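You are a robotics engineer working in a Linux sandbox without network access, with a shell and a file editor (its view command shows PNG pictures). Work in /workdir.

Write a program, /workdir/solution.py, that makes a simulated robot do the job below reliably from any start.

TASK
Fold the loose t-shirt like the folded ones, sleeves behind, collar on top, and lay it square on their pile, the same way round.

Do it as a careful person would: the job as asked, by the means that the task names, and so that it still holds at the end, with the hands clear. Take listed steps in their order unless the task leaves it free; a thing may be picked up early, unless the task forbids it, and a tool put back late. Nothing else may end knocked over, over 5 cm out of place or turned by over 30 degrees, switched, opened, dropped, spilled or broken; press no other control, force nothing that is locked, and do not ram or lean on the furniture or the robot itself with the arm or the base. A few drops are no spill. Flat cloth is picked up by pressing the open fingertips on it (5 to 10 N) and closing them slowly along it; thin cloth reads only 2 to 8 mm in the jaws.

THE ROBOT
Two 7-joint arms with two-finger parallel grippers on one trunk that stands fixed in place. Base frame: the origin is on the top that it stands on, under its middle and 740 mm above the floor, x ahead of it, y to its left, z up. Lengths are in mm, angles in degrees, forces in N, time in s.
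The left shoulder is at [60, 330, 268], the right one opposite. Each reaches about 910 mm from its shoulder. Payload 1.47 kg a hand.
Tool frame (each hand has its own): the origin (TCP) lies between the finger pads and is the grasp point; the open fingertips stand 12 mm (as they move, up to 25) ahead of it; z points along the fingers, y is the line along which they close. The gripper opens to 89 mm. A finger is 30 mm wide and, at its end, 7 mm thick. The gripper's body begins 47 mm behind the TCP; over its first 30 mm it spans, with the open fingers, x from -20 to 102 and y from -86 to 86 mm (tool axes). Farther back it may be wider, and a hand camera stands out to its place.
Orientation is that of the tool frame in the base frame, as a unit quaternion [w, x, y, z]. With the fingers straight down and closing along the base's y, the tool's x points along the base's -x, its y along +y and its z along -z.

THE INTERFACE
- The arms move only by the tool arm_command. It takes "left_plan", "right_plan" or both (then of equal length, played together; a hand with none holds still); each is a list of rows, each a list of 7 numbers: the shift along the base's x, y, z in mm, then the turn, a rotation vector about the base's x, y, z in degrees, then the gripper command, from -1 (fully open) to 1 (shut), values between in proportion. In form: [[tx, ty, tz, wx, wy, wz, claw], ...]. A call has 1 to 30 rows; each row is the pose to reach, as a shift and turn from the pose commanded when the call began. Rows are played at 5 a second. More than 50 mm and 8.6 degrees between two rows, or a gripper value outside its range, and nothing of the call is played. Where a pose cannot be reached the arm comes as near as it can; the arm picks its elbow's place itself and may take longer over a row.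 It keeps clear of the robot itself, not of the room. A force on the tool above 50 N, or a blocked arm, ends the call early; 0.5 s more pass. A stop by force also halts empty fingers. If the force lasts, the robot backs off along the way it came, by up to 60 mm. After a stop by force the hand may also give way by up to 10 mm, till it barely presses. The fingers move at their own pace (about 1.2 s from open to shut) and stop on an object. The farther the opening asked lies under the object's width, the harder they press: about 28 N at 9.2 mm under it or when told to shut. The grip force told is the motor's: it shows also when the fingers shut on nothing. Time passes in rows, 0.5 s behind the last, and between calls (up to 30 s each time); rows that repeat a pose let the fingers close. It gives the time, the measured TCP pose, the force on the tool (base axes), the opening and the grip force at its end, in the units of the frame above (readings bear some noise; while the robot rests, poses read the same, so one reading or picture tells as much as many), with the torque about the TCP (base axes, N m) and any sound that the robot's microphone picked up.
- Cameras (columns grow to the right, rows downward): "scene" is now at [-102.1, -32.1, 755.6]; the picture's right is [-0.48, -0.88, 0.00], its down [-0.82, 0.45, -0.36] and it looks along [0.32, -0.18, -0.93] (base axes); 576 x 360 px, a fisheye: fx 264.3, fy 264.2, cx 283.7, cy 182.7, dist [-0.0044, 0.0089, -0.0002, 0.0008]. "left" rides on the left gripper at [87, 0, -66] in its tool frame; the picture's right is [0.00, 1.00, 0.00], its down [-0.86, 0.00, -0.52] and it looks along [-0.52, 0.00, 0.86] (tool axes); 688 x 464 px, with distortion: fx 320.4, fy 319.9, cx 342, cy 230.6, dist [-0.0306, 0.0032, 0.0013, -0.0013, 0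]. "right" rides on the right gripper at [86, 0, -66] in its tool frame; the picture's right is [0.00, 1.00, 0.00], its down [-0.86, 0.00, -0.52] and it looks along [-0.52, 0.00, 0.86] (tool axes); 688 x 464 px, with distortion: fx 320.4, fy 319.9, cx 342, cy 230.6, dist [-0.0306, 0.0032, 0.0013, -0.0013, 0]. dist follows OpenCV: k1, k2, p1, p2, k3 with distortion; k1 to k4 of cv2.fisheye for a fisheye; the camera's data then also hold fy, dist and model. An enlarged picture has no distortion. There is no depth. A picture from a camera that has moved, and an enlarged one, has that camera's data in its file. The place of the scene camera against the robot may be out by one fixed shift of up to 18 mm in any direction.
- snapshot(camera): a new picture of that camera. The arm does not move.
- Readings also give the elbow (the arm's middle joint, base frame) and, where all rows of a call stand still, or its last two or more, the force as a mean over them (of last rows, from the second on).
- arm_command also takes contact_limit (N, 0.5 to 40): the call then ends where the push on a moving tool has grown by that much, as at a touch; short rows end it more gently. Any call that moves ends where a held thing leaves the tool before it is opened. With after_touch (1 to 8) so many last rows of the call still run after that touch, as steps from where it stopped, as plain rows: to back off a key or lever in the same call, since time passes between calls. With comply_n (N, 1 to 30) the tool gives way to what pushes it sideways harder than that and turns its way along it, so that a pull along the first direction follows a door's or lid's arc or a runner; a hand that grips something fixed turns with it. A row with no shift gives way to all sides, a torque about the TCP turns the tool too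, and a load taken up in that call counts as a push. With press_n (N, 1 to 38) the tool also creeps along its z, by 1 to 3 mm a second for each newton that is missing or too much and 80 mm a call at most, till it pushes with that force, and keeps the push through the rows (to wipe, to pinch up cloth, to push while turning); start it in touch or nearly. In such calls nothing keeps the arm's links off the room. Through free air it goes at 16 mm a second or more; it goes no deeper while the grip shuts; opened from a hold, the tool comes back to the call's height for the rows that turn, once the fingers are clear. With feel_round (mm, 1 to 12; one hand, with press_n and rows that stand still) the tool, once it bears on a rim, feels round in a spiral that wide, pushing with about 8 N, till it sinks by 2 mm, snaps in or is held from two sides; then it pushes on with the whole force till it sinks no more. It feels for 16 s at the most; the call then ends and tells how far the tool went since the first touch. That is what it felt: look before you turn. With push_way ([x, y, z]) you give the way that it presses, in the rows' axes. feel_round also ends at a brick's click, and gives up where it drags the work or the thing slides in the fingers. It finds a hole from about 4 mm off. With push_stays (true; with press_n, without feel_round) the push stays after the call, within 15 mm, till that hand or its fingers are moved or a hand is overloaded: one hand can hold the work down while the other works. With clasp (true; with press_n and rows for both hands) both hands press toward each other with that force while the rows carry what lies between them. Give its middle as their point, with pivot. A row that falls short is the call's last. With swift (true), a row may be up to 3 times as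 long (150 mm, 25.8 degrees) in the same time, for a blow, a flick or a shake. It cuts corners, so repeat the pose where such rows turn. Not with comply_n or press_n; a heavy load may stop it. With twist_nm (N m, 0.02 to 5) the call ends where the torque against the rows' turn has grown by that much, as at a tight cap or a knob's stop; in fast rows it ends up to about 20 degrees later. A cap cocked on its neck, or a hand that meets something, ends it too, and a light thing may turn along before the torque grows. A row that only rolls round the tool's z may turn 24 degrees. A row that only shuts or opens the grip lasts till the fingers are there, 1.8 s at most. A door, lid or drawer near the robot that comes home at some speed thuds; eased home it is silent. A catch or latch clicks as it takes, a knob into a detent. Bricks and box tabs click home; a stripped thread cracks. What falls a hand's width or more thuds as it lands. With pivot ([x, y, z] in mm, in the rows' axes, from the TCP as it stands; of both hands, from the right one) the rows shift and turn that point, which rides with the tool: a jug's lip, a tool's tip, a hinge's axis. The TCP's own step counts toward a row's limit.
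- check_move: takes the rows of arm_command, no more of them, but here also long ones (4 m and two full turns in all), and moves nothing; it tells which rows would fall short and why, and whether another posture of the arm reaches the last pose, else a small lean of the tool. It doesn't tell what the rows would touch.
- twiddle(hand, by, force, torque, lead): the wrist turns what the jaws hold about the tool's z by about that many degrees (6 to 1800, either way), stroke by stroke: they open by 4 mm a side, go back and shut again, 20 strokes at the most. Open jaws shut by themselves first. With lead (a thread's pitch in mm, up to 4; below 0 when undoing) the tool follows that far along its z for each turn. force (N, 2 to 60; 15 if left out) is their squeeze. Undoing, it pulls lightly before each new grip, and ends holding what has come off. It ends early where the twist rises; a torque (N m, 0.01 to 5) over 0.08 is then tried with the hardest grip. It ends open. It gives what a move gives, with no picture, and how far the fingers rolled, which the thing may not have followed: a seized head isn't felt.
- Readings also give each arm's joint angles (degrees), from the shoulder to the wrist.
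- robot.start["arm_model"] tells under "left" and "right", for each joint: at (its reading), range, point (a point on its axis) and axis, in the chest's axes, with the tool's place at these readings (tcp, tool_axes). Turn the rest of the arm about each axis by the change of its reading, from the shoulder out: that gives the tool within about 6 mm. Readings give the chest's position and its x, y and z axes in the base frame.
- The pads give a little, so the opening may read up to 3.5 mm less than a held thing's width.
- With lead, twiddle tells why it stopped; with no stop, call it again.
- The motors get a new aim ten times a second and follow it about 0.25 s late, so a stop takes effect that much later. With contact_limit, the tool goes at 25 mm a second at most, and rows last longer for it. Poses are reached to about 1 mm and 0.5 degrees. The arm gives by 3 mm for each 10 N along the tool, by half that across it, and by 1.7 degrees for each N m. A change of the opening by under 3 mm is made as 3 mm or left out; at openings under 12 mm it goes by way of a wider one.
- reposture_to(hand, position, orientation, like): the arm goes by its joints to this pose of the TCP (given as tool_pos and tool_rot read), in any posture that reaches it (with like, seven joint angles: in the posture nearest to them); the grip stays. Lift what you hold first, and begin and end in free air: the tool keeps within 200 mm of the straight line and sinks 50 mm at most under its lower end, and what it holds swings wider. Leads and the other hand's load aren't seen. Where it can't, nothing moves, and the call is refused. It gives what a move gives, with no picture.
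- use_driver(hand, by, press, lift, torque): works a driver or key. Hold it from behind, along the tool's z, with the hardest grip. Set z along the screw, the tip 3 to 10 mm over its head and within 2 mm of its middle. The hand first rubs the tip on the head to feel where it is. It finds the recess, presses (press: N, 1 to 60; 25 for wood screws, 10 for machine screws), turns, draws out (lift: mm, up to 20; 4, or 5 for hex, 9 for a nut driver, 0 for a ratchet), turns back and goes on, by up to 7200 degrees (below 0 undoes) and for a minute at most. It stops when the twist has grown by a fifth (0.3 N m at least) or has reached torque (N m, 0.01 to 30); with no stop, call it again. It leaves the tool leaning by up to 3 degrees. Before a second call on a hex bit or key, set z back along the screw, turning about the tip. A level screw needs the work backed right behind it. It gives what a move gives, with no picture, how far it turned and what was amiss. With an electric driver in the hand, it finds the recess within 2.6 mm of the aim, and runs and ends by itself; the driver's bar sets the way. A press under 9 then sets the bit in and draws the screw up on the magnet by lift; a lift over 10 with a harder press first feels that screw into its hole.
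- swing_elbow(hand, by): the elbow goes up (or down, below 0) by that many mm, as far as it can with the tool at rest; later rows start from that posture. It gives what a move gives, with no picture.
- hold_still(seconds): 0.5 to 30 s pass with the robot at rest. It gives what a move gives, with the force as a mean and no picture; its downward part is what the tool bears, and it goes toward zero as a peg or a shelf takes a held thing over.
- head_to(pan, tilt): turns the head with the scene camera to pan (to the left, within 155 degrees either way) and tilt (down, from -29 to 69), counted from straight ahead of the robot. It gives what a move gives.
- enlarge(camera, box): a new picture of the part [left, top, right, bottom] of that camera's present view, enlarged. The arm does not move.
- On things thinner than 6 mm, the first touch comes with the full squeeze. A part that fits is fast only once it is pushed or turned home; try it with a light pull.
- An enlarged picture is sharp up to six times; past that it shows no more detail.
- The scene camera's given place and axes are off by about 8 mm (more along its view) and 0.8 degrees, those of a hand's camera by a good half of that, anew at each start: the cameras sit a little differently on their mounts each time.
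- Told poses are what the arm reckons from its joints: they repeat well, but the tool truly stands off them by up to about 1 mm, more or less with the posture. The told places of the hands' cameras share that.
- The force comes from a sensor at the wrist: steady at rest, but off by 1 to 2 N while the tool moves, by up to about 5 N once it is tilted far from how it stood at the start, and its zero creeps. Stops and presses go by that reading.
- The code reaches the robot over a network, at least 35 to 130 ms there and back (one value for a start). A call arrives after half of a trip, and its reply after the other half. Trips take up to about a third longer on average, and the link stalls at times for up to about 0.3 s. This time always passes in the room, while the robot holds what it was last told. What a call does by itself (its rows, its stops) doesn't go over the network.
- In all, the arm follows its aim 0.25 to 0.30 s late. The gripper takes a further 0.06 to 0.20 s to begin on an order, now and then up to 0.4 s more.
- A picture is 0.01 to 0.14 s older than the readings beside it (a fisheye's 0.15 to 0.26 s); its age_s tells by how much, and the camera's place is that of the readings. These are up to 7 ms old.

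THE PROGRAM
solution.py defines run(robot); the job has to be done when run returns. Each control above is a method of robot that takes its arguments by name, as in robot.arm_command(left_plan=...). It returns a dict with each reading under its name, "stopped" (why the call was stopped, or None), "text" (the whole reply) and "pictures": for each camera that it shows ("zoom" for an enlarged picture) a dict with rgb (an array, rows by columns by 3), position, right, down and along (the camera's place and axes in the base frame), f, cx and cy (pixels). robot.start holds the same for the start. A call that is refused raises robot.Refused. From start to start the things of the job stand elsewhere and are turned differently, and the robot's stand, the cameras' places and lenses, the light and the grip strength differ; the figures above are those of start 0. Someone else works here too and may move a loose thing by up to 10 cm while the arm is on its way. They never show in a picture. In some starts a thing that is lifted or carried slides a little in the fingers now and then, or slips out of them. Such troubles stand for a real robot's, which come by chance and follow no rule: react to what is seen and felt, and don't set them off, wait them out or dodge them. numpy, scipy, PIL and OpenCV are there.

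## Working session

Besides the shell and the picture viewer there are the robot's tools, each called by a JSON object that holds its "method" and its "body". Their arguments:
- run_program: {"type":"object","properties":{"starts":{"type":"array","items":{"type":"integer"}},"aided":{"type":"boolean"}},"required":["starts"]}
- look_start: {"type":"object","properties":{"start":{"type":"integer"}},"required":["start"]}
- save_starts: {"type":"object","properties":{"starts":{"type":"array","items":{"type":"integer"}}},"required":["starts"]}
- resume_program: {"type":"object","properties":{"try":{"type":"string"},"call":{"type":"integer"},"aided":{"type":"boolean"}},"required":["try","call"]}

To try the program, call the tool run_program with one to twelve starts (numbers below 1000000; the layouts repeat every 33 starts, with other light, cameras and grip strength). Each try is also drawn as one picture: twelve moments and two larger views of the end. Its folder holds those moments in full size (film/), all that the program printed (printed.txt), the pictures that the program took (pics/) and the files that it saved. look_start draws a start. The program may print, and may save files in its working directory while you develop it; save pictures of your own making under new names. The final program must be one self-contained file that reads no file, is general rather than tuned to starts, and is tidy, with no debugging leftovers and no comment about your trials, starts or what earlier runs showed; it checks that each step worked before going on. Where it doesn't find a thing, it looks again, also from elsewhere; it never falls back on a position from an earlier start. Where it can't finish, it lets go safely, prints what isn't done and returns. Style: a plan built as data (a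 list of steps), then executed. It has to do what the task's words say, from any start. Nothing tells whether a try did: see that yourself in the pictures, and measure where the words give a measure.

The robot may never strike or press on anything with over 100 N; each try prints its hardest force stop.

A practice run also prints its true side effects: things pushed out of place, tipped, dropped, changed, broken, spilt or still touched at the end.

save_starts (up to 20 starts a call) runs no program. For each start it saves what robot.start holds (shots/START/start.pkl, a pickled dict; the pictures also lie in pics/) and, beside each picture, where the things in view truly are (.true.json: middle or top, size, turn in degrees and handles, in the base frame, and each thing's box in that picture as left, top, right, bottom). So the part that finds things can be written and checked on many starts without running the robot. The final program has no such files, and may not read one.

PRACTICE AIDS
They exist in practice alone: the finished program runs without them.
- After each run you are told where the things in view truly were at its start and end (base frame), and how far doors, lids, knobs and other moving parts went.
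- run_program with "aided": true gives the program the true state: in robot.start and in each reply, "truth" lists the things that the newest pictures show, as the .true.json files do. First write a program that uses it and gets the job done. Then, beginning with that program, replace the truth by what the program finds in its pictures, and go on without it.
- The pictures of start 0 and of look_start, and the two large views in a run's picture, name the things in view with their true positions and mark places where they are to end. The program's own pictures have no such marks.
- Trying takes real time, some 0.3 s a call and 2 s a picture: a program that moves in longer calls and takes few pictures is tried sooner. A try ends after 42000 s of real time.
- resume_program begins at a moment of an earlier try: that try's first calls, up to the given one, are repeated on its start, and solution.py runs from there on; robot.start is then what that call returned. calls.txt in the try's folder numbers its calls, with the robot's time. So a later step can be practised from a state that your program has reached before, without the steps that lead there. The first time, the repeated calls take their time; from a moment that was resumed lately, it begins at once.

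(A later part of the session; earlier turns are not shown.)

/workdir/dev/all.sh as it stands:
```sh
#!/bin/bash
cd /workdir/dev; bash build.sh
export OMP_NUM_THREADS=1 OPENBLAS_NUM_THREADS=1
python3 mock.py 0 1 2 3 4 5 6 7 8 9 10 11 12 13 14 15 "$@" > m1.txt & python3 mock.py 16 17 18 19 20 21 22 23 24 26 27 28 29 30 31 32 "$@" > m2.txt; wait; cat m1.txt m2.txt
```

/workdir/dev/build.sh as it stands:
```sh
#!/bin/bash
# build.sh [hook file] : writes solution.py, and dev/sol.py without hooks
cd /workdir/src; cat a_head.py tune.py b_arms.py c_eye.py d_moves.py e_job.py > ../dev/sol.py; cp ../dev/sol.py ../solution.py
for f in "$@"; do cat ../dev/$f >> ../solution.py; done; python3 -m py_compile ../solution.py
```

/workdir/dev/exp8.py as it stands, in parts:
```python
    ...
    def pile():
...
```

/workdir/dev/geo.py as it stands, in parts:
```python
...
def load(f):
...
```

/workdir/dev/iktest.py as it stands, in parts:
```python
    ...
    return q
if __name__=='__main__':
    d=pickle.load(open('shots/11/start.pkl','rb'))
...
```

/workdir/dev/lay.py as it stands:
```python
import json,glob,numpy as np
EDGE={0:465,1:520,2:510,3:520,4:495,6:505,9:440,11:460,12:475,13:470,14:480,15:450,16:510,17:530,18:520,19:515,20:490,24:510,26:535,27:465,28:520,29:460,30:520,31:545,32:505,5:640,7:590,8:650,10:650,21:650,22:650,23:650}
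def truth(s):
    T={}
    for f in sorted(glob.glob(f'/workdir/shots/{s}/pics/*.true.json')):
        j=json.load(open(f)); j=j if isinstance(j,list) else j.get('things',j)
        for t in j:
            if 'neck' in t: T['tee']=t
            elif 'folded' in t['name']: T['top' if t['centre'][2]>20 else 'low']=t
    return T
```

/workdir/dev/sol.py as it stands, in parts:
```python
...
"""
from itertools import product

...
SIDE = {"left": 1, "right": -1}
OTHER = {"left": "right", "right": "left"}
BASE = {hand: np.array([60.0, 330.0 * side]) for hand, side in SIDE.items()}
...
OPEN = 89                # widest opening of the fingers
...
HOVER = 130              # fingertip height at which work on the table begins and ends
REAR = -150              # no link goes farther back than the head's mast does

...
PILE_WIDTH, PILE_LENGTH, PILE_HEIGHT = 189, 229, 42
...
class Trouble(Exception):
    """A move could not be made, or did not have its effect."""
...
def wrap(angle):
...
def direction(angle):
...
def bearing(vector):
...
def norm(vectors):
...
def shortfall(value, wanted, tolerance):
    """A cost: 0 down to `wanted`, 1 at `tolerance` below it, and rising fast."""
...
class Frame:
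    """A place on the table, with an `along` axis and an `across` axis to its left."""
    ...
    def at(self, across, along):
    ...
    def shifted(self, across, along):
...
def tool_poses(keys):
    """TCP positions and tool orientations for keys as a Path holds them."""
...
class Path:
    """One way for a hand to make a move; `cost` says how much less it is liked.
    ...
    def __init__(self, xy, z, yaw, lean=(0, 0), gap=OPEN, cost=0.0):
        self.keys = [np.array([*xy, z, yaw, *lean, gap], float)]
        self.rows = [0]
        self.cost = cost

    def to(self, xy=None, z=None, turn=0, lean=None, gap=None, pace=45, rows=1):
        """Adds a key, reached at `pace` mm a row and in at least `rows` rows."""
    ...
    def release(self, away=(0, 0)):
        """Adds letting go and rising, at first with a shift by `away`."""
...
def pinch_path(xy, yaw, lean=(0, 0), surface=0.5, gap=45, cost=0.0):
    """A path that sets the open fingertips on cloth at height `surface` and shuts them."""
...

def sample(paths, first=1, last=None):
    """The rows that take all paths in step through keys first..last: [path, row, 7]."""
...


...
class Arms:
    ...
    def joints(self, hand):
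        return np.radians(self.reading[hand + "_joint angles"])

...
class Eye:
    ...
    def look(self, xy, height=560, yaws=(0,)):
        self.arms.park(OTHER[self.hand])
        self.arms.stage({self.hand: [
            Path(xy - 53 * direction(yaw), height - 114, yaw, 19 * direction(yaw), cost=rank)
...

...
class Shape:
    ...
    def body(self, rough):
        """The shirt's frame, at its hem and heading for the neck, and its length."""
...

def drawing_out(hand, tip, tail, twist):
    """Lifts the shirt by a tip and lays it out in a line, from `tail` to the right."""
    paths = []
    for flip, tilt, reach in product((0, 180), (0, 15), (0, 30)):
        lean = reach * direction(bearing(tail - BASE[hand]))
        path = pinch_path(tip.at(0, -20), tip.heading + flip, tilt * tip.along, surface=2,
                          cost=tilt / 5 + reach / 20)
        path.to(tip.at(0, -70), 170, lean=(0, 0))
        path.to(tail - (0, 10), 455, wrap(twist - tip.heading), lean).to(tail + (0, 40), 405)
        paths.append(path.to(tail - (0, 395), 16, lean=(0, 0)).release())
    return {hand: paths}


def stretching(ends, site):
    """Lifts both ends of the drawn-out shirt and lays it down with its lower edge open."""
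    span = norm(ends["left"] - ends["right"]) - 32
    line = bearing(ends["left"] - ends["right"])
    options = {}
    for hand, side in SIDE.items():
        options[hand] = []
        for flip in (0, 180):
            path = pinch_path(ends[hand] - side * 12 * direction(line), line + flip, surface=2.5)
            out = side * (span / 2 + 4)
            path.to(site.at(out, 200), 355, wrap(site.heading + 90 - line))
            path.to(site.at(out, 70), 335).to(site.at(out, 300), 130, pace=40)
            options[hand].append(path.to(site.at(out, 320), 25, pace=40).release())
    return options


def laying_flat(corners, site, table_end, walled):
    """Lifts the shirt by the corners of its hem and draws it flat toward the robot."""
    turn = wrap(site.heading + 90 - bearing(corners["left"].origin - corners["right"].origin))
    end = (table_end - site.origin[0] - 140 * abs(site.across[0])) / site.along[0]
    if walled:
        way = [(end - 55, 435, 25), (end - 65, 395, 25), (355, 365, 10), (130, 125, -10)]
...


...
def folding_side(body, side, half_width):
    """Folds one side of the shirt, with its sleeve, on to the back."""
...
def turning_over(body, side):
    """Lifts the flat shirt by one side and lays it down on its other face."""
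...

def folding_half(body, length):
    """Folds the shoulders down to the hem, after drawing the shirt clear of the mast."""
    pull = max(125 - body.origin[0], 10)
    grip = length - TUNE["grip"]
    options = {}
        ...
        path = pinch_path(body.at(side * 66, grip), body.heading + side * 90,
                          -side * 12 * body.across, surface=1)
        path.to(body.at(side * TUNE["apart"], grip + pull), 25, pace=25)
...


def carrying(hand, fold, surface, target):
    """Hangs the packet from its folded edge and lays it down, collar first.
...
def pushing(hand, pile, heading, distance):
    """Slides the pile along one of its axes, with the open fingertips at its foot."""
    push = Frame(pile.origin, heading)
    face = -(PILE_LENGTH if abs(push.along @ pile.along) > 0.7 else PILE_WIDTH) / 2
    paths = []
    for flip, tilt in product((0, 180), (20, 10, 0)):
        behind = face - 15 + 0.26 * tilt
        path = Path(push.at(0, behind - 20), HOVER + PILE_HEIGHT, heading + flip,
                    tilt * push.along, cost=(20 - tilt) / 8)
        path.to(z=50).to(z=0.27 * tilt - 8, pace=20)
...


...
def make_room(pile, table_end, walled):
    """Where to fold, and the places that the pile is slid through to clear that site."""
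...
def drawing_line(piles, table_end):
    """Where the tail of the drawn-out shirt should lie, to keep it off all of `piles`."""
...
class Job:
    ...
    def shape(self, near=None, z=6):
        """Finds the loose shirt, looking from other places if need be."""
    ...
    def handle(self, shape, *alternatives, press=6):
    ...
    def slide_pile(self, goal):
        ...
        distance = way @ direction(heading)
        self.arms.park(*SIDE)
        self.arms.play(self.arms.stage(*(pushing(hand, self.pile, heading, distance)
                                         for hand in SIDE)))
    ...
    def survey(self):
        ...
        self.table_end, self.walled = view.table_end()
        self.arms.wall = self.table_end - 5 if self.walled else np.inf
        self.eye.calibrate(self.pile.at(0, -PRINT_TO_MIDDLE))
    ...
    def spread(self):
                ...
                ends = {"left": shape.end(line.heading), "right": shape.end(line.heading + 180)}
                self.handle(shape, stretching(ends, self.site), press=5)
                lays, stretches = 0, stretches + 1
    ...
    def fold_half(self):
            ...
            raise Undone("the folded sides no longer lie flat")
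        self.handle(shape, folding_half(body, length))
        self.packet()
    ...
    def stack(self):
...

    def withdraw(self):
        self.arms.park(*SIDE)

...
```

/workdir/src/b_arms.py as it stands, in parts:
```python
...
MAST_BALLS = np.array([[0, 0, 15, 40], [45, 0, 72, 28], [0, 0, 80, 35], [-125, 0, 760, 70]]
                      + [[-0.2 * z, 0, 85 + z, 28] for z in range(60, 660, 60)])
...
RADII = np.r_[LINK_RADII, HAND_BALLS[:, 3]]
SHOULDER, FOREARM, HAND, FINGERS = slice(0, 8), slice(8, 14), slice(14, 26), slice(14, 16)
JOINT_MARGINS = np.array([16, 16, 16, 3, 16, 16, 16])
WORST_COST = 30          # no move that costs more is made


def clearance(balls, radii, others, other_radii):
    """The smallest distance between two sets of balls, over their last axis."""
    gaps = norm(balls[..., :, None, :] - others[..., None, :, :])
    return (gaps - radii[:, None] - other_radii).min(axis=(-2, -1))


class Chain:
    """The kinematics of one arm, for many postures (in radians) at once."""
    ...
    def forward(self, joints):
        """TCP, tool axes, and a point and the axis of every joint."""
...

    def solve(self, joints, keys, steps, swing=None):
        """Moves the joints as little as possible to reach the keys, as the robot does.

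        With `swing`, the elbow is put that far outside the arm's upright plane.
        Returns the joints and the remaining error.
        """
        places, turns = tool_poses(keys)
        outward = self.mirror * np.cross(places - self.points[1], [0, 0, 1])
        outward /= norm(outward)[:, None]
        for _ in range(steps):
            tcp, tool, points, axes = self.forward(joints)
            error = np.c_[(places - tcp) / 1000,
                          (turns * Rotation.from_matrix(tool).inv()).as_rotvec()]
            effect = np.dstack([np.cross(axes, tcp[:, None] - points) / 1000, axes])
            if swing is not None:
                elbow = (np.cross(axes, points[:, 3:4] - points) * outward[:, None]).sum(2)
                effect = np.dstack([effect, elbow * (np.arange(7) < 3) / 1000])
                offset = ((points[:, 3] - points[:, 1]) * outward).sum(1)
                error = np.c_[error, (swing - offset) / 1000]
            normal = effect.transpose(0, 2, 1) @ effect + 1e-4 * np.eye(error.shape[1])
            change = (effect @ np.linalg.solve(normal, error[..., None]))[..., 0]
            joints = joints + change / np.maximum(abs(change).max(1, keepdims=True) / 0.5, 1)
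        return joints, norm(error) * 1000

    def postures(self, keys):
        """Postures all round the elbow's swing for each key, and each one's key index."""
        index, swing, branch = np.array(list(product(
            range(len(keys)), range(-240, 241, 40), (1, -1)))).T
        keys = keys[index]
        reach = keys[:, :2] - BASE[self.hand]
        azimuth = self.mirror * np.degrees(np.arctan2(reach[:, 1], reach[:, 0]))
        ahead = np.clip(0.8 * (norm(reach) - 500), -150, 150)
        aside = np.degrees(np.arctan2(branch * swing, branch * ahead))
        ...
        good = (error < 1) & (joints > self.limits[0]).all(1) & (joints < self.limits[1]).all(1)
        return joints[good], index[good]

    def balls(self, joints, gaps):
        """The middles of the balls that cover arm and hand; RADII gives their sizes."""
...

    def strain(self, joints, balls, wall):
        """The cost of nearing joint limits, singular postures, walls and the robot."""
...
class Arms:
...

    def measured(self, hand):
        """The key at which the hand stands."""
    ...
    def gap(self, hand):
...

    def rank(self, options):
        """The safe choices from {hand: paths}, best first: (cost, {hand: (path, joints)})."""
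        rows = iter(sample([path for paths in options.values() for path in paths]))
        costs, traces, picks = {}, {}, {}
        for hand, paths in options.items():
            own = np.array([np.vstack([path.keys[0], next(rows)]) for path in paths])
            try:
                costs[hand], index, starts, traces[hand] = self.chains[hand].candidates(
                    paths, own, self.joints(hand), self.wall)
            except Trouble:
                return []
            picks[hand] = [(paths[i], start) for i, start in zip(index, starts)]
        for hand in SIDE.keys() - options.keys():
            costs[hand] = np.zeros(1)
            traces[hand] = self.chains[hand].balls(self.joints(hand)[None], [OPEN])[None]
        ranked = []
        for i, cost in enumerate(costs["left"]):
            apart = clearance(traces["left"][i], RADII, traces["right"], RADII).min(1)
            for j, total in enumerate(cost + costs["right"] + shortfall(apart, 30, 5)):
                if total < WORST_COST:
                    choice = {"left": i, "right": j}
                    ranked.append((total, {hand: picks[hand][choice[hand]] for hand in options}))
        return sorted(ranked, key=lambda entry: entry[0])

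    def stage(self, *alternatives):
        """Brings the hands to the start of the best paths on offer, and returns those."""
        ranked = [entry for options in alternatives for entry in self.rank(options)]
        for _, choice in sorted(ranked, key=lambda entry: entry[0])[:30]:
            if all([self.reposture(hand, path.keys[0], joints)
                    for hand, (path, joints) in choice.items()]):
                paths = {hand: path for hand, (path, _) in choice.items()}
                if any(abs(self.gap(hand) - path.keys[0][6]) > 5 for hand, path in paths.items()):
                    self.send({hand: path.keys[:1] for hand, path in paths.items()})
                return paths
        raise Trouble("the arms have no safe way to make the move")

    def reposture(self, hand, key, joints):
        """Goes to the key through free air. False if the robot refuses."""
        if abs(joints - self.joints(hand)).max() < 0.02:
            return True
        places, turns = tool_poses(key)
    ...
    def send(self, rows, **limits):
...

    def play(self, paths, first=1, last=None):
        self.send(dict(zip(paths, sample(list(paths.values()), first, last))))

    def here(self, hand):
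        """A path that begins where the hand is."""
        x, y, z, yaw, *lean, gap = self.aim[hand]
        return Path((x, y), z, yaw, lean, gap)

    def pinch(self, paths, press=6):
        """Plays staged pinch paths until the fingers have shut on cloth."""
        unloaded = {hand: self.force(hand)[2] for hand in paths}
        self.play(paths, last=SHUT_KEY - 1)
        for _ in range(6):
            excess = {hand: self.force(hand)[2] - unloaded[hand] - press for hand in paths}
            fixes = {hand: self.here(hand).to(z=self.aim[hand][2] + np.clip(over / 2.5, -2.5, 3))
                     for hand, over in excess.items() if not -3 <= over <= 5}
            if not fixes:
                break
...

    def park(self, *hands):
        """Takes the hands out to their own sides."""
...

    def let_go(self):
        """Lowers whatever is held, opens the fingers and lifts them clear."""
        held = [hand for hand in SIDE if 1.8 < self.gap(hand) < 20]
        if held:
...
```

View /workdir/view/a.png

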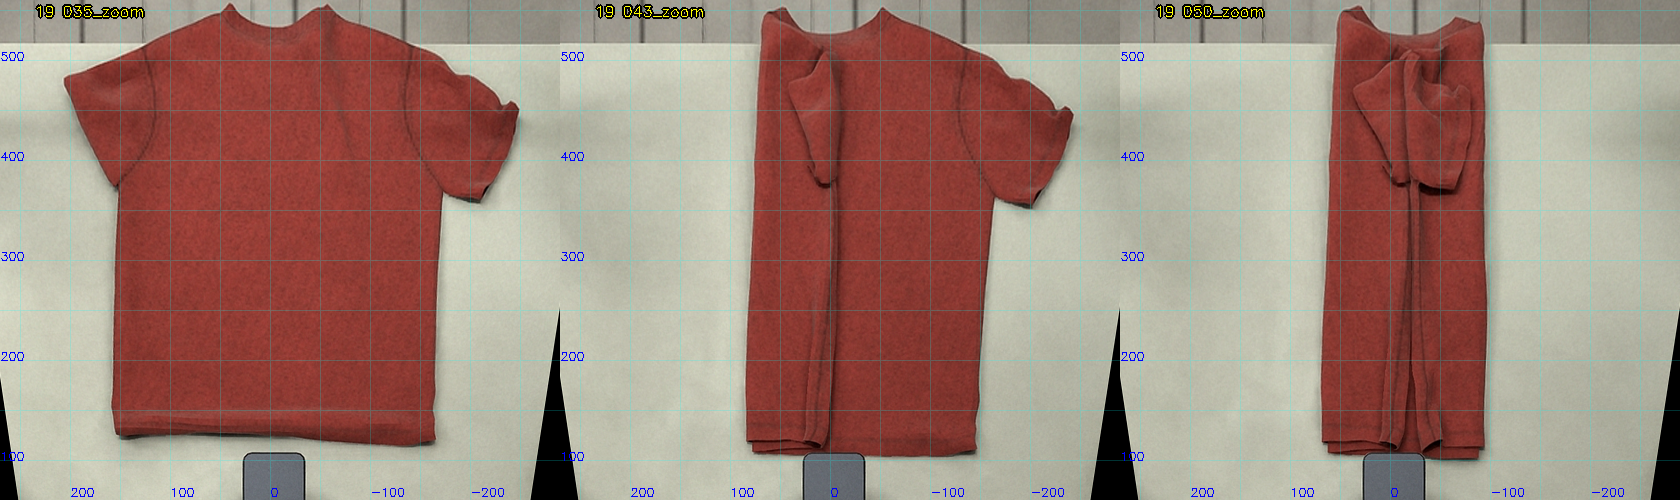

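View /workdir/view/a.png.png

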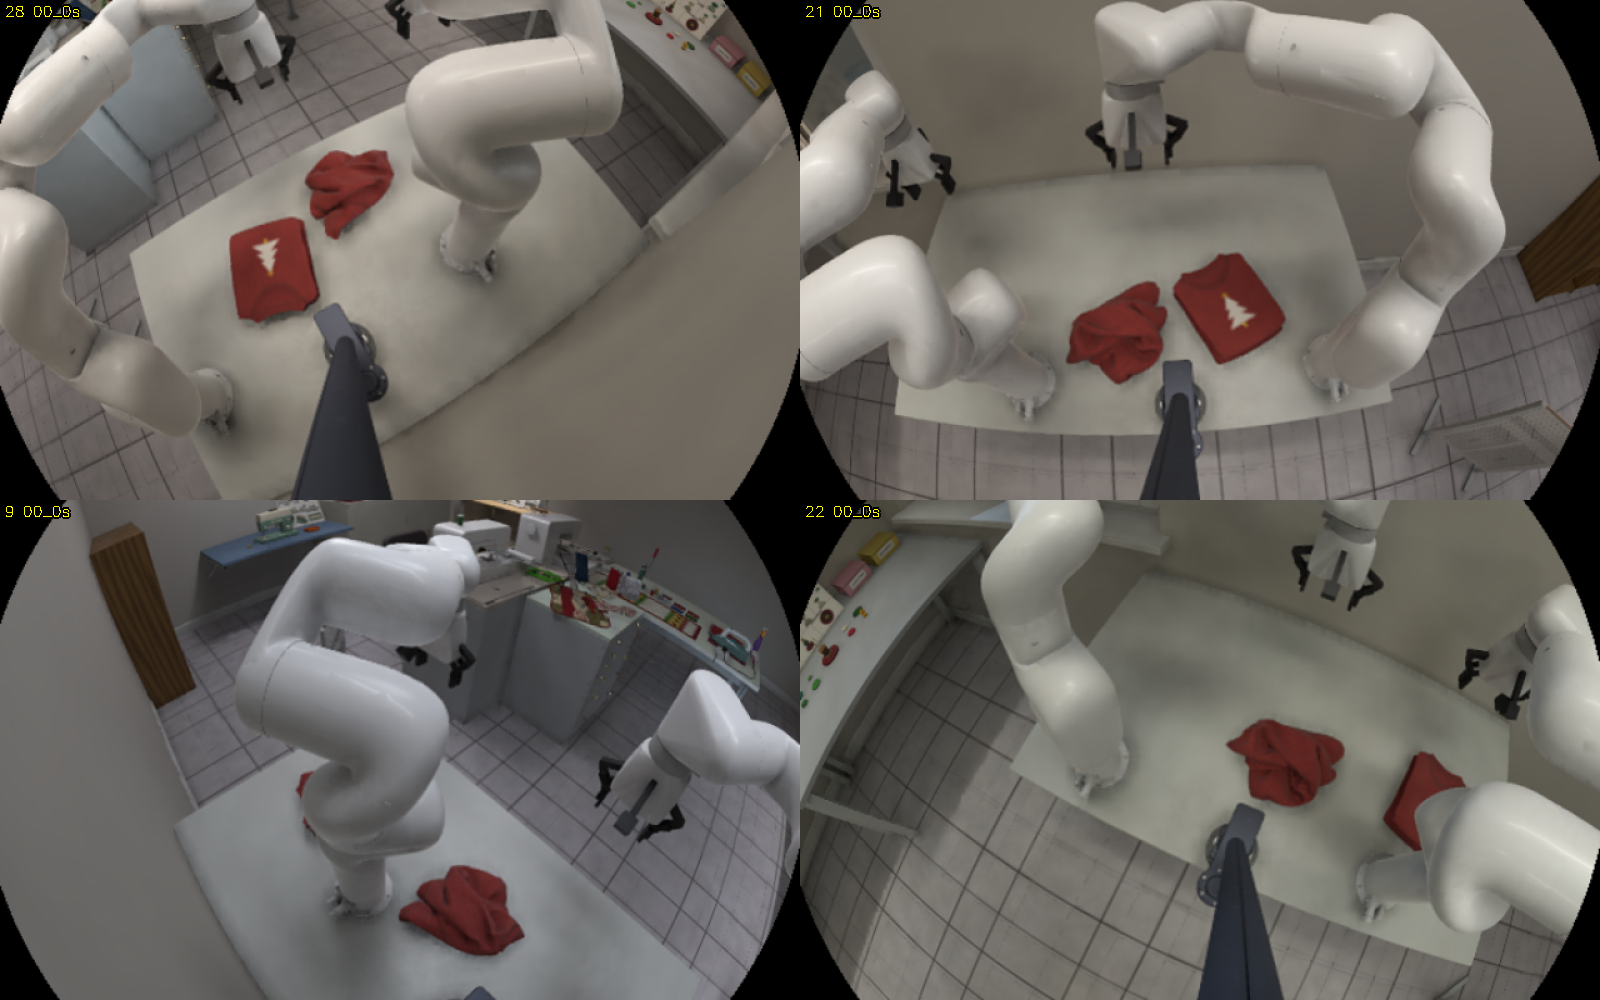

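```bash
cd /workdir && python3 - <<'EOF'
s=open('src/b_arms.py').read()
a=s.index('    def solve(self'); b=s.index('    def postures(self')
s=s[:a]+'''    def solve(self, joints, keys, steps, swing=None):
        """Moves the joints as little as possible to reach the keys, as the robot does.

        With `swing`, the elbow also goes toward that distance outside the arm's upright
        plane. Returns the joints and the tool's remaining error.
        """
        places, turns = tool_poses(keys)
        outward = self.mirror * np.cross(places - self.points[1], [0, 0, 1])
        outward /= norm(outward)[:, None]
        for _ in range(steps):
            tcp, tool, points, axes = self.forward(joints)
            error = np.c_[(places - tcp) / 1000,
                          (turns * Rotation.from_matrix(tool).inv()).as_rotvec()]
            effect = np.dstack([np.cross(axes, tcp[:, None] - points) / 1000, axes])
            if swing is not None:
                elbow = (np.cross(axes, points[:, 3:4] - points) * outward[:, None]).sum(2)
                effect = np.dstack([effect, elbow * (np.arange(7) < 3) / 1000])
                offset = ((points[:, 3] - points[:, 1]) * outward).sum(1)
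                error = np.c_[error, np.clip(swing - offset, -25, 25) / 1000]
            normal = effect.transpose(0, 2, 1) @ effect + 1e-4 * np.eye(error.shape[1])
            change = (effect @ np.linalg.solve(normal, error[..., None]))[..., 0]
            joints = joints + change / np.maximum(abs(change).max(1, keepdims=True) / 0.5, 1)
        return joints, norm(error[:, :6]) * 1000

    def swinging(self, joints, keys, swing):
        """Postures that take the elbow back to its swing in small steps, the tool at rest."""
        steps = [joints]
        for _ in range(4):
            steps.append(self.solve(steps[-1], keys, 3, swing)[0])
        return steps[1:]

'''+s[b:]
s=s.replace('"""Postures all round the elbow\'s swing for each key, and each one\'s key index."""','"""Postures all round the elbow\'s swing for each key: joints, swings, key indices."""')
s=s.replace("return joints[good], index[good]","return joints[good], swing[good], index[good]")
a=s.index('    def strain(self'); b=s.index('    def measured(self')
s=s[:a]+'''    def strain(self, joints, balls, walls):
        """The cost of nearing joint limits, singular postures, walls and the robot."""
        margin = np.degrees(np.minimum(joints - self.limits[0], self.limits[1] - joints))
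        room = np.min([
            wall_clearance(balls, walls),
            balls[:, FOREARM, 2].min(1) - 140,
            clearance(balls, RADII, MAST_BALLS[:, :3], MAST_BALLS[:, 3]),
            clearance(balls[:, HAND], RADII[HAND], balls[:, SHOULDER], RADII[SHOULDER])], axis=0)
        return (shortfall(room, 22, 4) + shortfall(margin / JOINT_MARGINS, 1, 0.2).max(1)
                + shortfall(np.hypot(np.sin(joints[:, 1]), np.cos(joints[:, 2])), 0.55, 0.1)
                + shortfall(np.degrees(joints[:, 3]), 50, 5)
                + shortfall(np.degrees(joints[:, 5]), 25, 7))

    def transit(self, start, goals):
        """The balls along the way from one posture to others: [goal, moment, ball, 3]."""
        return np.stack([self.balls(start + share * (goals - start), [OPEN] * len(goals))
                         for share in np.linspace(0, 1, 9)], axis=1)

    def courses(self, paths, counts, now, walls):
        """Follows every path from every posture, and gives the cheapest courses."""
        starts, swings, index = self.postures(np.array([path.keys[0] for path in paths]))
        if not len(index):
            return []
        way = self.transit(now, starts)[:, 1:-1]
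        fixed = (np.array([path.cost for path in paths])[index] + 0.25 * norm(starts - now)
                 + shortfall(wall_clearance(way, walls).min(1), 12, 3)
                 + np.minimum(shortfall(way[:, :, FINGERS, 2].min((1, 2)), 100, 15), 6))
        trial, steady = np.array(list(product(range(len(index)), (0, 1)))).T
        fixed, worst, joints, trace = fixed[trial] + 3 * steady, 0, starts[trial], []
        for key in range(len(counts)):
            for keys in sample(paths, counts, key, key).transpose(1, 0, 2):
                keys = keys[index[trial]]
                joints, error = self.solve(joints, keys, 3)
                trace.append(self.balls(joints, keys[:, 6]))
                worst = np.maximum(worst, self.strain(joints, trace[-1], walls) + error ** 2)
            held = (steady == 1) & (keys[:, 2] > ALOFT)
            if key and held.any():
                joints[held] = self.swinging(joints[held], keys[held], swings[trial][held])[-1]
            alive = fixed + worst < WORST_COST
            if not alive.any():
                return []
            trial, steady, fixed, worst, joints, *trace = (
                values[alive] for values in (trial, steady, fixed, worst, joints, *trace))
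        return [Course(fixed[i] + worst[i], paths[index[trial[i]]], starts[trial[i]],
                       swings[trial[i]] if steady[i] else None,
                       np.array([balls[i] for balls in trace]))
                for i in np.argsort(fixed + worst)[:24]]


class Arms:
    """Chooses among paths and postures, and plays them on the robot."""

    def __init__(self, robot):
        self.robot, self.reading = robot, robot.start
        self.chains = {hand: Chain(hand, robot.start) for hand in SIDE}
        self.walls = (REAR, np.inf)
        self.aim = {hand: self.measured(hand) for hand in SIDE}
        self.swings = {}

'''+s[b:]
a=s.index('    def rank(self'); b=s.index('    def reposture(self')
s=s[:a]+'''    def rank(self, options):
        """The safe pairs of courses for {hand: paths}; a hand without paths is parked."""
        counts = row_counts([path for paths in options.values() for path in paths])
        left, right = (
            self.chains[hand].courses(options.get(hand, [Path((340, 420 * side), 300, 0)]),
                                      counts if hand in options else [1],
                                      self.joints(hand), self.walls)
            for hand, side in SIDE.items())
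        pairs = []
        for one, other in product(left, right):
            apart = clearance(one.balls, RADII, other.balls, RADII).min()
            cost = one.cost + other.cost + shortfall(apart, 30, 5)
            if cost < WORST_COST:
                pairs.append((cost, {"left": one, "right": other}, list(options)))
        return pairs

    def choices(self, *alternatives):
        """The ways to make a move, best first. Less liked paths are weighed only at need."""
        costs = [path.cost for options in alternatives for paths in options.values()
                 for path in paths]
        for limit in (1, 4, np.inf):
            liked = [{hand: [path for path in paths if path.cost <= limit]
                      for hand, paths in options.items()} for options in alternatives]
            ranked = sorted((pair for options in liked if all(options.values())
                             for pair in self.rank(options)), key=lambda pair: pair[0])
            if max(costs, default=0) <= limit or ranked and ranked[0][0] < limit + 5:
                return ranked

    def stage(self, *alternatives):
        """Brings the hands to the start of the best paths on offer, and returns those."""
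        for _, courses, working in self.choices(*alternatives)[:40]:
            if all(self.reposture(hand, courses[hand].path.keys[0], courses[hand].start)
                   for hand in self.order(courses, working)):
                paths = {hand: courses[hand].path for hand in working}
                self.swings = {hand: courses[hand].swing for hand in working}
                if any(abs(self.gap(hand) - path.keys[0][6]) > 5 for hand, path in paths.items()):
                    self.send({hand: path.keys[:1] for hand, path in paths.items()})
                return paths
        raise Trouble("the arms have no safe way to make the move")

    def order(self, courses, working):
        """The order in which the hands go to their starts, so that they do not meet."""
        way = {hand: self.chains[hand].transit(self.joints(hand), course.start[None])[0]
               for hand, course in courses.items()}
        room = {hand: min(clearance(way[hand][1:], RADII, way[other][0], RADII).min(),
                          clearance(way[hand][-1], RADII, way[other], RADII).min())
                for hand, other in OTHER.items()}
        first = max(room, key=room.get)
        if room[first] < 15 and working:
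            self.park()
        return first, OTHER[first]

'''+s[b:]
a=s.index('    def play(self'); b=s.index('    def here(self')
s=s[:a]+'''    def play(self, paths, first=1, last=None):
        """Takes {hand: path} in step through keys first..last, steadying the elbows aloft."""
        counts = row_counts(paths.values())
        last = len(counts) - 1 if last is None else last
        for key in range(first, last + 1):
            steadied = [hand for hand, path in paths.items()
                        if self.swings.get(hand) is not None and path.keys[key][2] > ALOFT]
            if steadied or key == last:
                self.send(dict(zip(paths, sample(paths.values(), counts, first, key))))
                first = key + 1
            for hand in steadied:
                for joints in self.chains[hand].swinging(self.joints(hand)[None], self.aim[hand],
                                                         self.swings[hand]):
                    if abs(joints[0] - self.joints(hand)).max() > 0.1:
                        self.reposture(hand, self.aim[hand], joints[0])

'''+s[b:]
a=s.index('    def park(self'); b=s.index('    def let_go(self')
s=s[:a]+'''    def park(self):
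        self.stage({})

'''+s[b:]
s=s.replace('''        held = [hand for hand in SIDE if 1.8''','''        self.swings = {}
        held = [hand for hand in SIDE if 1.8''')
s=s.replace('''class Chain:''','''def wall_clearance(balls, walls):
    """How far an arm's balls keep within the walls behind and ahead."""
    return np.minimum(balls[..., 0] - RADII - walls[0], walls[1] - balls[..., 0] - RADII).min(-1)


class Chain:''')
s=s.replace('''WORST_COST = 30          # no move that costs more is made
''','''WORST_COST = 30          # no move that costs more is made
ALOFT = 280              # with the fingertips higher, an elbow may be swung in mid-move

# A path with the posture it begins in, the swing that the elbow is kept at, if any,
# and the arm's balls along it.
Course = namedtuple("Course", "cost path start swing balls")
''')
s=s.replace('''    gaps = norm(balls[..., :, None, :] - others[..., None, :, :])
    return (gaps - radii[:, None] - other_radii).min(axis=(-2, -1))''','''    squares = ((balls ** 2).sum(-1)[..., None] + (others ** 2).sum(-1)[..., None, :]
               - 2 * balls @ np.swapaxes(others, -1, -2))
    return (np.sqrt(abs(squares)) - radii[:, None] - other_radii).min(axis=(-2, -1))''')
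open('src/b_arms.py','w').write(s)

s=open('src/a_head.py').read()
s=s.replace("from itertools import product","from collections import namedtuple\nfrom itertools import product")
s=s.replace("REAR = -150 ","REAR = -160 ").replace("self.rows = [0]","self.rows = [1]")
a=s.index('def sample(')
s=s[:a]+'''def row_counts(paths):
    """How many rows lead to each key when the paths are played in step."""
    return np.max([path.rows for path in paths], axis=0, initial=1)


def sample(paths, counts, first, last):
    """The rows that take the paths through keys first..last: [path, row, 7]."""
    keys = np.array([path.keys for path in paths])
    return np.stack([keys[:, i] - (keys[:, i] - keys[:, i - 1]) * left / counts[i]
                     for i in range(first, last + 1) for left in range(counts[i])[::-1]], axis=1)


'''
open('src/a_head.py','w').write(s)

s=open('src/c_eye.py').read()
s=s.replace("        self.arms.park(OTHER[self.hand])\n","")
open('src/c_eye.py','w').write(s)
s=open('src/e_job.py').read()
s=s.replace("    def withdraw(self):\n        self.arms.park(*SIDE)","    def withdraw(self):\n        self.arms.park()").replace("        self.arms.park(*SIDE)\n","")
s=s.replace("self.arms.wall = self.table_end - 5 if self.walled else np.inf","self.arms.walls = (-np.inf, self.table_end - 10) if self.walled else (REAR, np.inf)")
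open('src/e_job.py','w').write(s)
EOF
cat > dev/why.py <<'EOF'
from sol import *
def why(A,ch):
    out=[]; tr={}
    for h,C in ch.items():
        p=C.path; cn=row_counts([c.path for c in ch.values() if len(c.path.keys)==len(p.keys)])
        c=A.chains[h]; j=C.start[None]; W={}
        for key in range(len(cn)):
            for k in sample([p],cn,key,key)[0]:
                j,e=c.solve(j,k[None],3); b=c.balls(j,k[None,6])
                for name,(v,cost) in {**c.terms(j,b,A.walls),'err':(e,e**2)}.items():
                    if cost[0]>W.get(name,(0.7,))[0]: W[name]=(cost[0],v[0],key,np.degrees(j[0]))
            if key and C.swing is not None and k[2]>ALOFT: j=c.swinging(j,k[None],C.swing)[-1]
        if len(cn)>1 or W: out.append(f'   {h} c{C.cost:.1f} sw{C.swing} yaw{wrap(p.keys[0][3]):.0f} pc{p.cost:.1f} q0{np.degrees(C.start).round()}: '+' | '.join(f'{n}={w[1]:.1f}(c{w[0]:.0f} key{w[2]}'+(f' q{w[3].round()}' if n in('lim','sing') else '')+')' for n,w in W.items()))
    L,R=ch['left'].balls,ch['right'].balls
    g=norm(L[:,:,None]-R[:,None])-RADII[:,None]-RADII; n,a,b=np.unravel_index(g.argmin(),g.shape)
    if g.min()<35: out.append(f'   apart {g.min():.0f} row{n}/{len(g)} balls {a},{b}')
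    return '\n'.join(out)
def terms(self,joints,balls,walls):
    margin = np.degrees(np.minimum(joints - self.limits[0], self.limits[1] - joints)); margin=(margin/JOINT_MARGINS).min(1)
    R=dict(wall=wall_clearance(balls,walls),fore=balls[:, FOREARM, 2].min(1) - 140,
       mast=clearance(balls, RADII, MAST_BALLS[:, :3], MAST_BALLS[:, 3]),own=clearance(balls[:, HAND], RADII[HAND], balls[:, SHOULDER], RADII[SHOULDER]))
    T={k:(v,shortfall(v,22,4)) for k,v in R.items()}
    s=np.hypot(np.sin(joints[:, 1]), np.cos(joints[:, 2])); d=np.degrees(joints)
    T.update(lim=(margin,shortfall(margin,1,.2)),sing=(s,shortfall(s,.55,.1)),j4=(d[:,3],shortfall(d[:,3],50,5)),j6=(d[:,5],shortfall(d[:,5],25,7)))
    return T
Chain.terms=terms
EOF
cat dev/pre1.py dev/pre2.py
```

```text
def sleeves(r):
    home(r)
    t=tee(r.shot('heap',box=BOX))
    c=np.array(t['centre'][:2]); tip=max(np.array(t['corners'])[:,:2],key=lambda p:-np.linalg.norm(p-t['own_corners'][3][:2]))
    u=unit(tip-c); p=tip-u*20
    h='right'; oh=OTHER[h]; s=SIDE[h]
    pinch(r,{h:(p,pickc(h,p,azim(u),pref=100))},above=110,n=3)
    r.go(**{h:[dict(d=[30,0,150]),dict(p=[330,-s*120,480],c=0)],oh:[dict(p=[400,-s*430,300]),dict(p=[400,-s*450,300],c=-s*90,lean=(0,s*50))]})
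    r.shot('hang',oh)
    r.go(**{h:[dict(p=[330,-s*170,430]),dict(p=[330,s*260,60])]},step=45)
    t=tee(r.shot('laid',box=BOX))
    q=np.array(t['own_corners'][2][:2]); u=unit(q-r.pos(h)[:2]); q=q-u*15
    pinch(r,{oh:(q,pickc(oh,q,azim(u),pref=s*60))},n=3)
    d=np.linalg.norm(r.pos(h)-r.pos(oh)); log('d',d); y=d/2+5
    r.go(**{k:[dict(p=[330,SIDE[k]*y,380],c=-SIDE[k]*90)] for k in HANDS})
    r.go(**{k:[dict(p=[230,SIDE[k]*y,350]),dict(p=[400,SIDE[k]*y,190]),dict(p=[410,SIDE[k]*y,50]),dict(g=40,n=3),dict(z=80),dict(z=200)] for k in HANDS},step=40)
    return tee(r.shot('half',box=BOX)),c
def frame(t):
    A,B=sorted([np.array(p[:2]) for p in t['own_corners'][:2]],key=lambda p:-p[1]); u=unit(A-B); v=np.array([u[1],-u[0]])
    o=(A+B)/2
    return (lambda a,b:o+u*a+v*b),u,v
def arc(a,b,hgt,zend,n=8,z0=27):
    return [dict(p=[*(a+(b-a)*(1-np.cos(np.pi*s))/2),z0+(zend-z0)*s+hgt*np.sin(np.pi*s)]) for s in np.arange(1,n+1)/n]
def away(r,**k):
    r.go(**{h:[dict(p=[400,SIDE[h]*260,300],lean=(0,0),c=0)] for h in HANDS})
NEAR=[200,105,370,250]
def sidefold(r,S,u,v,s,F=86):
    h='left' if s>0 else 'right'; oh=OTHER[h]
    a={h:(s*170,335),oh:(s*140,35)}
    pinch(r,{h:(S(*a[h]),azim(v)),oh:(S(*a[oh]),azim(v))},n=3)
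    r.go(**{k:arc(S(*a[k]),S(2*s*F-a[k][0]+s*8,a[k][1]),(abs(a[k][0])-F)*.85,38)+[dict(g=35,n=3),dict(d=[0,0,60])] for k in HANDS})
    away(r)
```

```bash
cd /workdir && python3 - <<'EOF'
s=open('src/d_moves.py').read()
a=s.index('def drawing_out'); b=s.index('def laying_flat')
s=s[:a]+'''def drawing_out(hand, tip, tail, twist):
    """Lifts the shirt by a tip and lays it out in a line, from `tail` to the right."""
    paths = []
    for yaw, tilt, reach in product((0, 180, 40, -40, 140, -140), (0, 15, -15, 28), (0, 30)):
        lean = reach * direction(bearing(tail - BASE[hand]))
        skew = wrap(2 * yaw) / 2
        path = pinch_path(tip.at(0, -20), tip.heading + yaw, tilt * direction(tip.heading + skew),
                          surface=2, cost=abs(skew) / 9 + abs(tilt) / 5 + reach / 30)
        path.to(tip.at(0, -70), 170, lean=(0, 0))
        path.to(tail - (0, 10), 455, wrap(twist - tip.heading), lean).to(tail + (0, 40), 405)
        paths.append(path.to(tail - (0, 395), 16, lean=(0, 0)).release())
    return {hand: paths}


def stretching(ends, site, table_end):
    """Lifts both ends of the drawn-out shirt and lays it down with its lower edge open."""
    span = norm(ends["left"] - ends["right"]) - 32
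    line = bearing(ends["left"] - ends["right"])
    far = min(table_end - 45, 450) - site.origin[0]
    options = {}
    for hand, side in SIDE.items():
        options[hand] = []
        for flip, stoop in product((0, 180), (0, 25)):
            path = pinch_path(ends[hand] - side * 12 * direction(line), line + flip, surface=2.5,
                              cost=stoop / 25)
            out = side * (span / 2 + 4)
            path.to(site.at(out, far - 110), 355, wrap(site.heading + 90 - line))
            path.to(site.at(out, far - 240), 335, lean=-stoop * site.along)
            path.to(site.at(out, far - 20), 130, lean=(0, 0), pace=40)
            options[hand].append(path.to(site.at(out, far), 25, pace=40).release())
    return options


'''+s[b:]
s=s.replace('''def folding_half(body, length):
    """Folds the shoulders down to the hem, after drawing the shirt clear of the mast."""
    pull = max(125 - body.origin[0], 10)
''','''def folding_half(body, length, clear):
    """Folds the shoulders down to the hem, after drawing the hem out to x = `clear`."""
    pull = max(clear - body.origin[0], 10)
''').replace("-side * 12 * body.across, surface=1)","-side * 12 * body.across, surface=1, cost=clear / 200)")
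s=s.replace('''    push = Frame(pile.origin, heading)
    face = -(PILE_LENGTH if abs(push.along @ pile.along) > 0.7 else PILE_WIDTH) / 2
    paths = []
    for flip, tilt in product((0, 180), (20, 10, 0)):
''','''    face = -(PILE_LENGTH if abs(direction(heading) @ pile.along) > 0.7 else PILE_WIDTH) / 2
    paths = []
    for flip, tilt, aside in product((0, 180), (20, 10, 0), (0, 30, -30)):
        push = Frame(pile.origin, heading).shifted(aside, 0)
''').replace("cost=(20 - tilt) / 8)","cost=(20 - tilt) / 8 + abs(aside) / 7)")
open('src/d_moves.py','w').write(s)
s=open('src/e_job.py').read()
s=s.replace("stretching(ends, self.site)","stretching(ends, self.site, self.table_end)").replace("self.handle(shape, folding_half(body, length))","self.handle(shape, *(folding_half(body, length, clear) for clear in (125, 155, 185)))")
open('src/e_job.py','w').write(s)
EOF
cat > dev/mock.py <<'EOF'
import sys,pickle,time,os
from sol import *; import sol
from lay import *
from why import why
V=float(os.environ.get('V',1e9))
np.set_printoptions(precision=0,suppress=True,linewidth=200)
class Mock:
    class Refused(Exception): pass
    def __init__(s,st): s.start=pickle.load(open(f'/workdir/shots/{st}/start.pkl','rb'))
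def best(A,*alts):
    r=A.choices(*alts); return r[0] if r else (np.inf,{},[])
def park(A):
    for h,c in best(A,{})[1].items(): A.reading[h+'_joint angles']=np.degrees(c.start)
def test(st,only=None):
    T=truth(st); A=Arms(Mock(st)); pile=Frame(T['top']['centre'][:2],T['top']['yaw']+90); walled=pile.along[0]>0; end=EDGE[st]
    if walled: A.walls=(-np.inf,end-10)
    park(A); t0=time.time(); site,stops=make_room(pile,end,walled); out=[f"{st:2d} pile{pile.origin} site{site.origin}{site.heading:.0f} ->{[s.origin for s in stops]}".replace('array','')]
    def rec(n,*alts):
        if only and n not in only: return
        c,ch,w=best(A,*alts); x=''
        if c>30 and V<1e9:
            sol.WORST_COST=1000; c,ch,w=best(A,*alts); sol.WORST_COST=30
        for h in w: x+=h[0]*(len(w)==1)+(f'/{ch[h].path.cost:.1f}' if ch[h].path.cost>1 else '')+'s'*(ch[h].swing is not None)
        out.append(f'{n}:{c:.0f}{x}'+('!!!' if c>30 else ''))
        if c>V and ch: out.append('\n'+why(A,ch)+'\n')
    c=np.array(T['tee']['centre'][:2]); a=np.array(T['tee']['own_corners'][3][:2]); tip=Frame(a,bearing(a-c)).shifted(0,30)
    tail=drawing_line([pile,*stops],end); out.append(f'tail{tail}')
    rec('draw',*(drawing_out(h,tip,tail,0) for h in SIDE))
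    P=[pile,*stops]
    for a,b in list(zip(P,P[1:]))+list(zip(P[::-1],P[::-1][1:])): w=b.origin-a.origin; rec('push',*(pushing(h,a,bearing(w),norm(w)) for h in SIDE))
    rec('str',stretching({'left':tail+(-80,0),'right':tail+(0,-410)},site,end))
    rec('lay',laying_flat({h:Frame(site.at(s*152,130),site.heading-s*45) for h,s in SIDE.items()},site,end,walled))
    for s in(1,-1): rec('side',folding_side(site,s,152))
    rec('half',*(folding_half(site,428,c) for c in(125,155,185))); rec('turn',turning_over(site,1),turning_over(site,-1))
    fold=Frame(site.at(0,max(155-site.origin[0],10)+190),site.heading+180); target=P[-1].shifted(0,-114)
    rec('carry',*(carrying(h,fold,0,target) for h in SIDE))
    print(*out,f'{time.time()-t0:.0f}s',flush=True)
if __name__=='__main__':
    only=[a for a in sys.argv[1:] if not a.isdigit()]
    for st in [int(a) for a in sys.argv[1:] if a.isdigit()] or sorted(EDGE,key=lambda s:truth(s)['top']['centre'][1]): test(st,only)
EOF
time bash dev/all.sh | sed 's/pile\[[^]]*\] //; s/->.*tail\[[^]]*\]//'
```

```text
 0 site[55.  0.]0  draw:2r str:3 lay:3 side:7/2.4 side:7/2.4 half:17 turn:2 carry:2l 3s
 1 site[100.   0.]0  draw:2r str:2 lay:2 side:1 side:1 half:11 turn:1 carry:1l 3s
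 2 site[ 90. -15.]0  draw:6r/4.4 push:2r push:0l push:1l push:0l str:5 lay:2 side:1 side:1 half:11 turn:2 carry:1l 6s
 3 site[100.   0.]0  draw:1r push:3r push:0l push:1l push:0l str:5 lay:1 side:1 side:1 half:11 turn:1 carry:1l 3s
 4 site[75.  0.]0  draw:1l str:2 lay:2 side:1 side:1 half:12 turn:2 carry:1l 3s
 5 site[70. 15.]7  draw:0l str:2 lay:4 side:1 side:4/2.4 half:3 turn:1 carry:8r/7.5 9s
 6 site[ 85. -15.]0  draw:7rs push:6r/4.3 push:0l push:1l push:0l str:6s lay:2 side:1 side:1 half:11 turn:1 carry:1l 5s
 7 site[70.  0.]0  draw:1l str:1 lay:1 side:4 side:4 half:18 turn:2 carry:0r 3s
 8 site[70.  0.]0  draw:0l push:4l push:1r push:0r push:0r str:3 lay:1 side:4 side:4 half:8 turn:2 carry:8r/7.5 10s
 9 site[55.  0.]0  draw:9l/5.6s str:3 lay:4 side:7/2.4 side:7/2.4 half:17 turn:2 carry:28ls 7s
10 site[70. 15.]7  draw:0l push:inf!!! push:0r push:0r push:2l/1.2 str:3 lay:3 side:1 side:3/2.4 half:3 turn:1 carry:4r/2.5 7s
11 site[ 55. -30.]-7  draw:12r/5.6 str:11s lay:inf!!! side:12/2.4 side:2 half:inf!!! turn:5 carry:1l 4s
12 site[55.  0.]0  draw:2r str:2 lay:4 side:7/2.4 side:7/2.4 half:17 turn:2 carry:18l/1.5 5s
13 site[55.  0.]0  draw:8l/3.0 str:2 lay:4 side:7/2.4 side:7/2.4 half:17 turn:2 carry:21ls 6s
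14 site[60.  0.]-7  draw:3r push:1r push:1l push:1l push:0l str:24 lay:6/3.0 side:4/2.4 side:5/2.4 half:inf!!! turn:1 carry:2l/1.5 5s
15 site[55.  0.]0  draw:2r str:2 lay:6/3.0 side:7/2.4 side:7/2.4 half:17 turn:2 carry:inf!!! 5s
16 site[90.  0.]0  draw:2r str:2 lay:2 side:1 side:1 half:11 turn:2 carry:1l 3s
17 site[110. -15.]-7  draw:4r/3.0 push:0l push:0l str:5s lay:2 side:1 side:1 half:15 turn:1 carry:1l 4s
18 site[100. -45.]-7  draw:2r str:3 lay:9 side:1 side:1 half:inf!!! turn:1 carry:1l 3s
19 site[95.  0.]0  draw:2r str:2 lay:1 side:1 side:1 half:11 turn:1 carry:2l 3s
20 site[70.  0.]0  draw:6l/3.0 str:2 lay:5/3.0 side:4 side:4 half:12 turn:1 carry:8l 4s
21 site[110.  30.]7  draw:0l push:7r/2.5 push:0r str:1 lay:1 side:1 side:1 half:4 turn:1 carry:8r/7.5 10s
22 site[70.  0.]0  draw:1l str:1 lay:2 side:4 side:4 half:8 turn:2 carry:8r/7.5 9s
23 site[70.  0.]7  draw:1l push:16l/1.2 push:1r push:0r push:0r str:1 lay:2 side:6 side:3 half:3 turn:1 carry:5r/5.0 11s
24 site[ 90. -30.]0  draw:1r str:2 lay:3 side:1 side:1 half:11 turn:1 carry:3l 3s
26 site[115. -30.]-7  draw:5r/4.0 str:4s lay:2 side:1 side:1 half:28 turn:1 carry:3l 3s
27 site[ 55. -15.]-7  draw:2r push:1r push:0l push:1l push:0l str:12s lay:12 side:10/2.4 side:4/2.4 half:25 turn:2 carry:1l 4s
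28 site[100. -30.]-7  draw:inf!!! push:0l push:7l/5.5 str:2 lay:8 side:1 side:1 half:28 turn:1 carry:3l 7s
29 site[55.  0.]-7  draw:1r push:1r push:0l push:1l push:0l str:27 lay:6/3.0 side:7/2.4 side:8/2.4 half:24 turn:2 carry:1l 4s
30 site[100.   0.]0  draw:1l str:2 lay:2 side:1 side:1 half:11 turn:1 carry:2l 3s
31 site[115. -30.]0  draw:5r push:1r push:1l push:1l push:0l str:5s lay:2 side:1 side:1 half:10 turn:3 carry:2l 3s
32 site[ 85. -30.]-7  draw:7r push:0l push:0l str:17 lay:8 side:1 side:1 half:28 turn:1 carry:1l 4s
real	1m27.365s
user	2m45.212s
sys	0m0.797s
```

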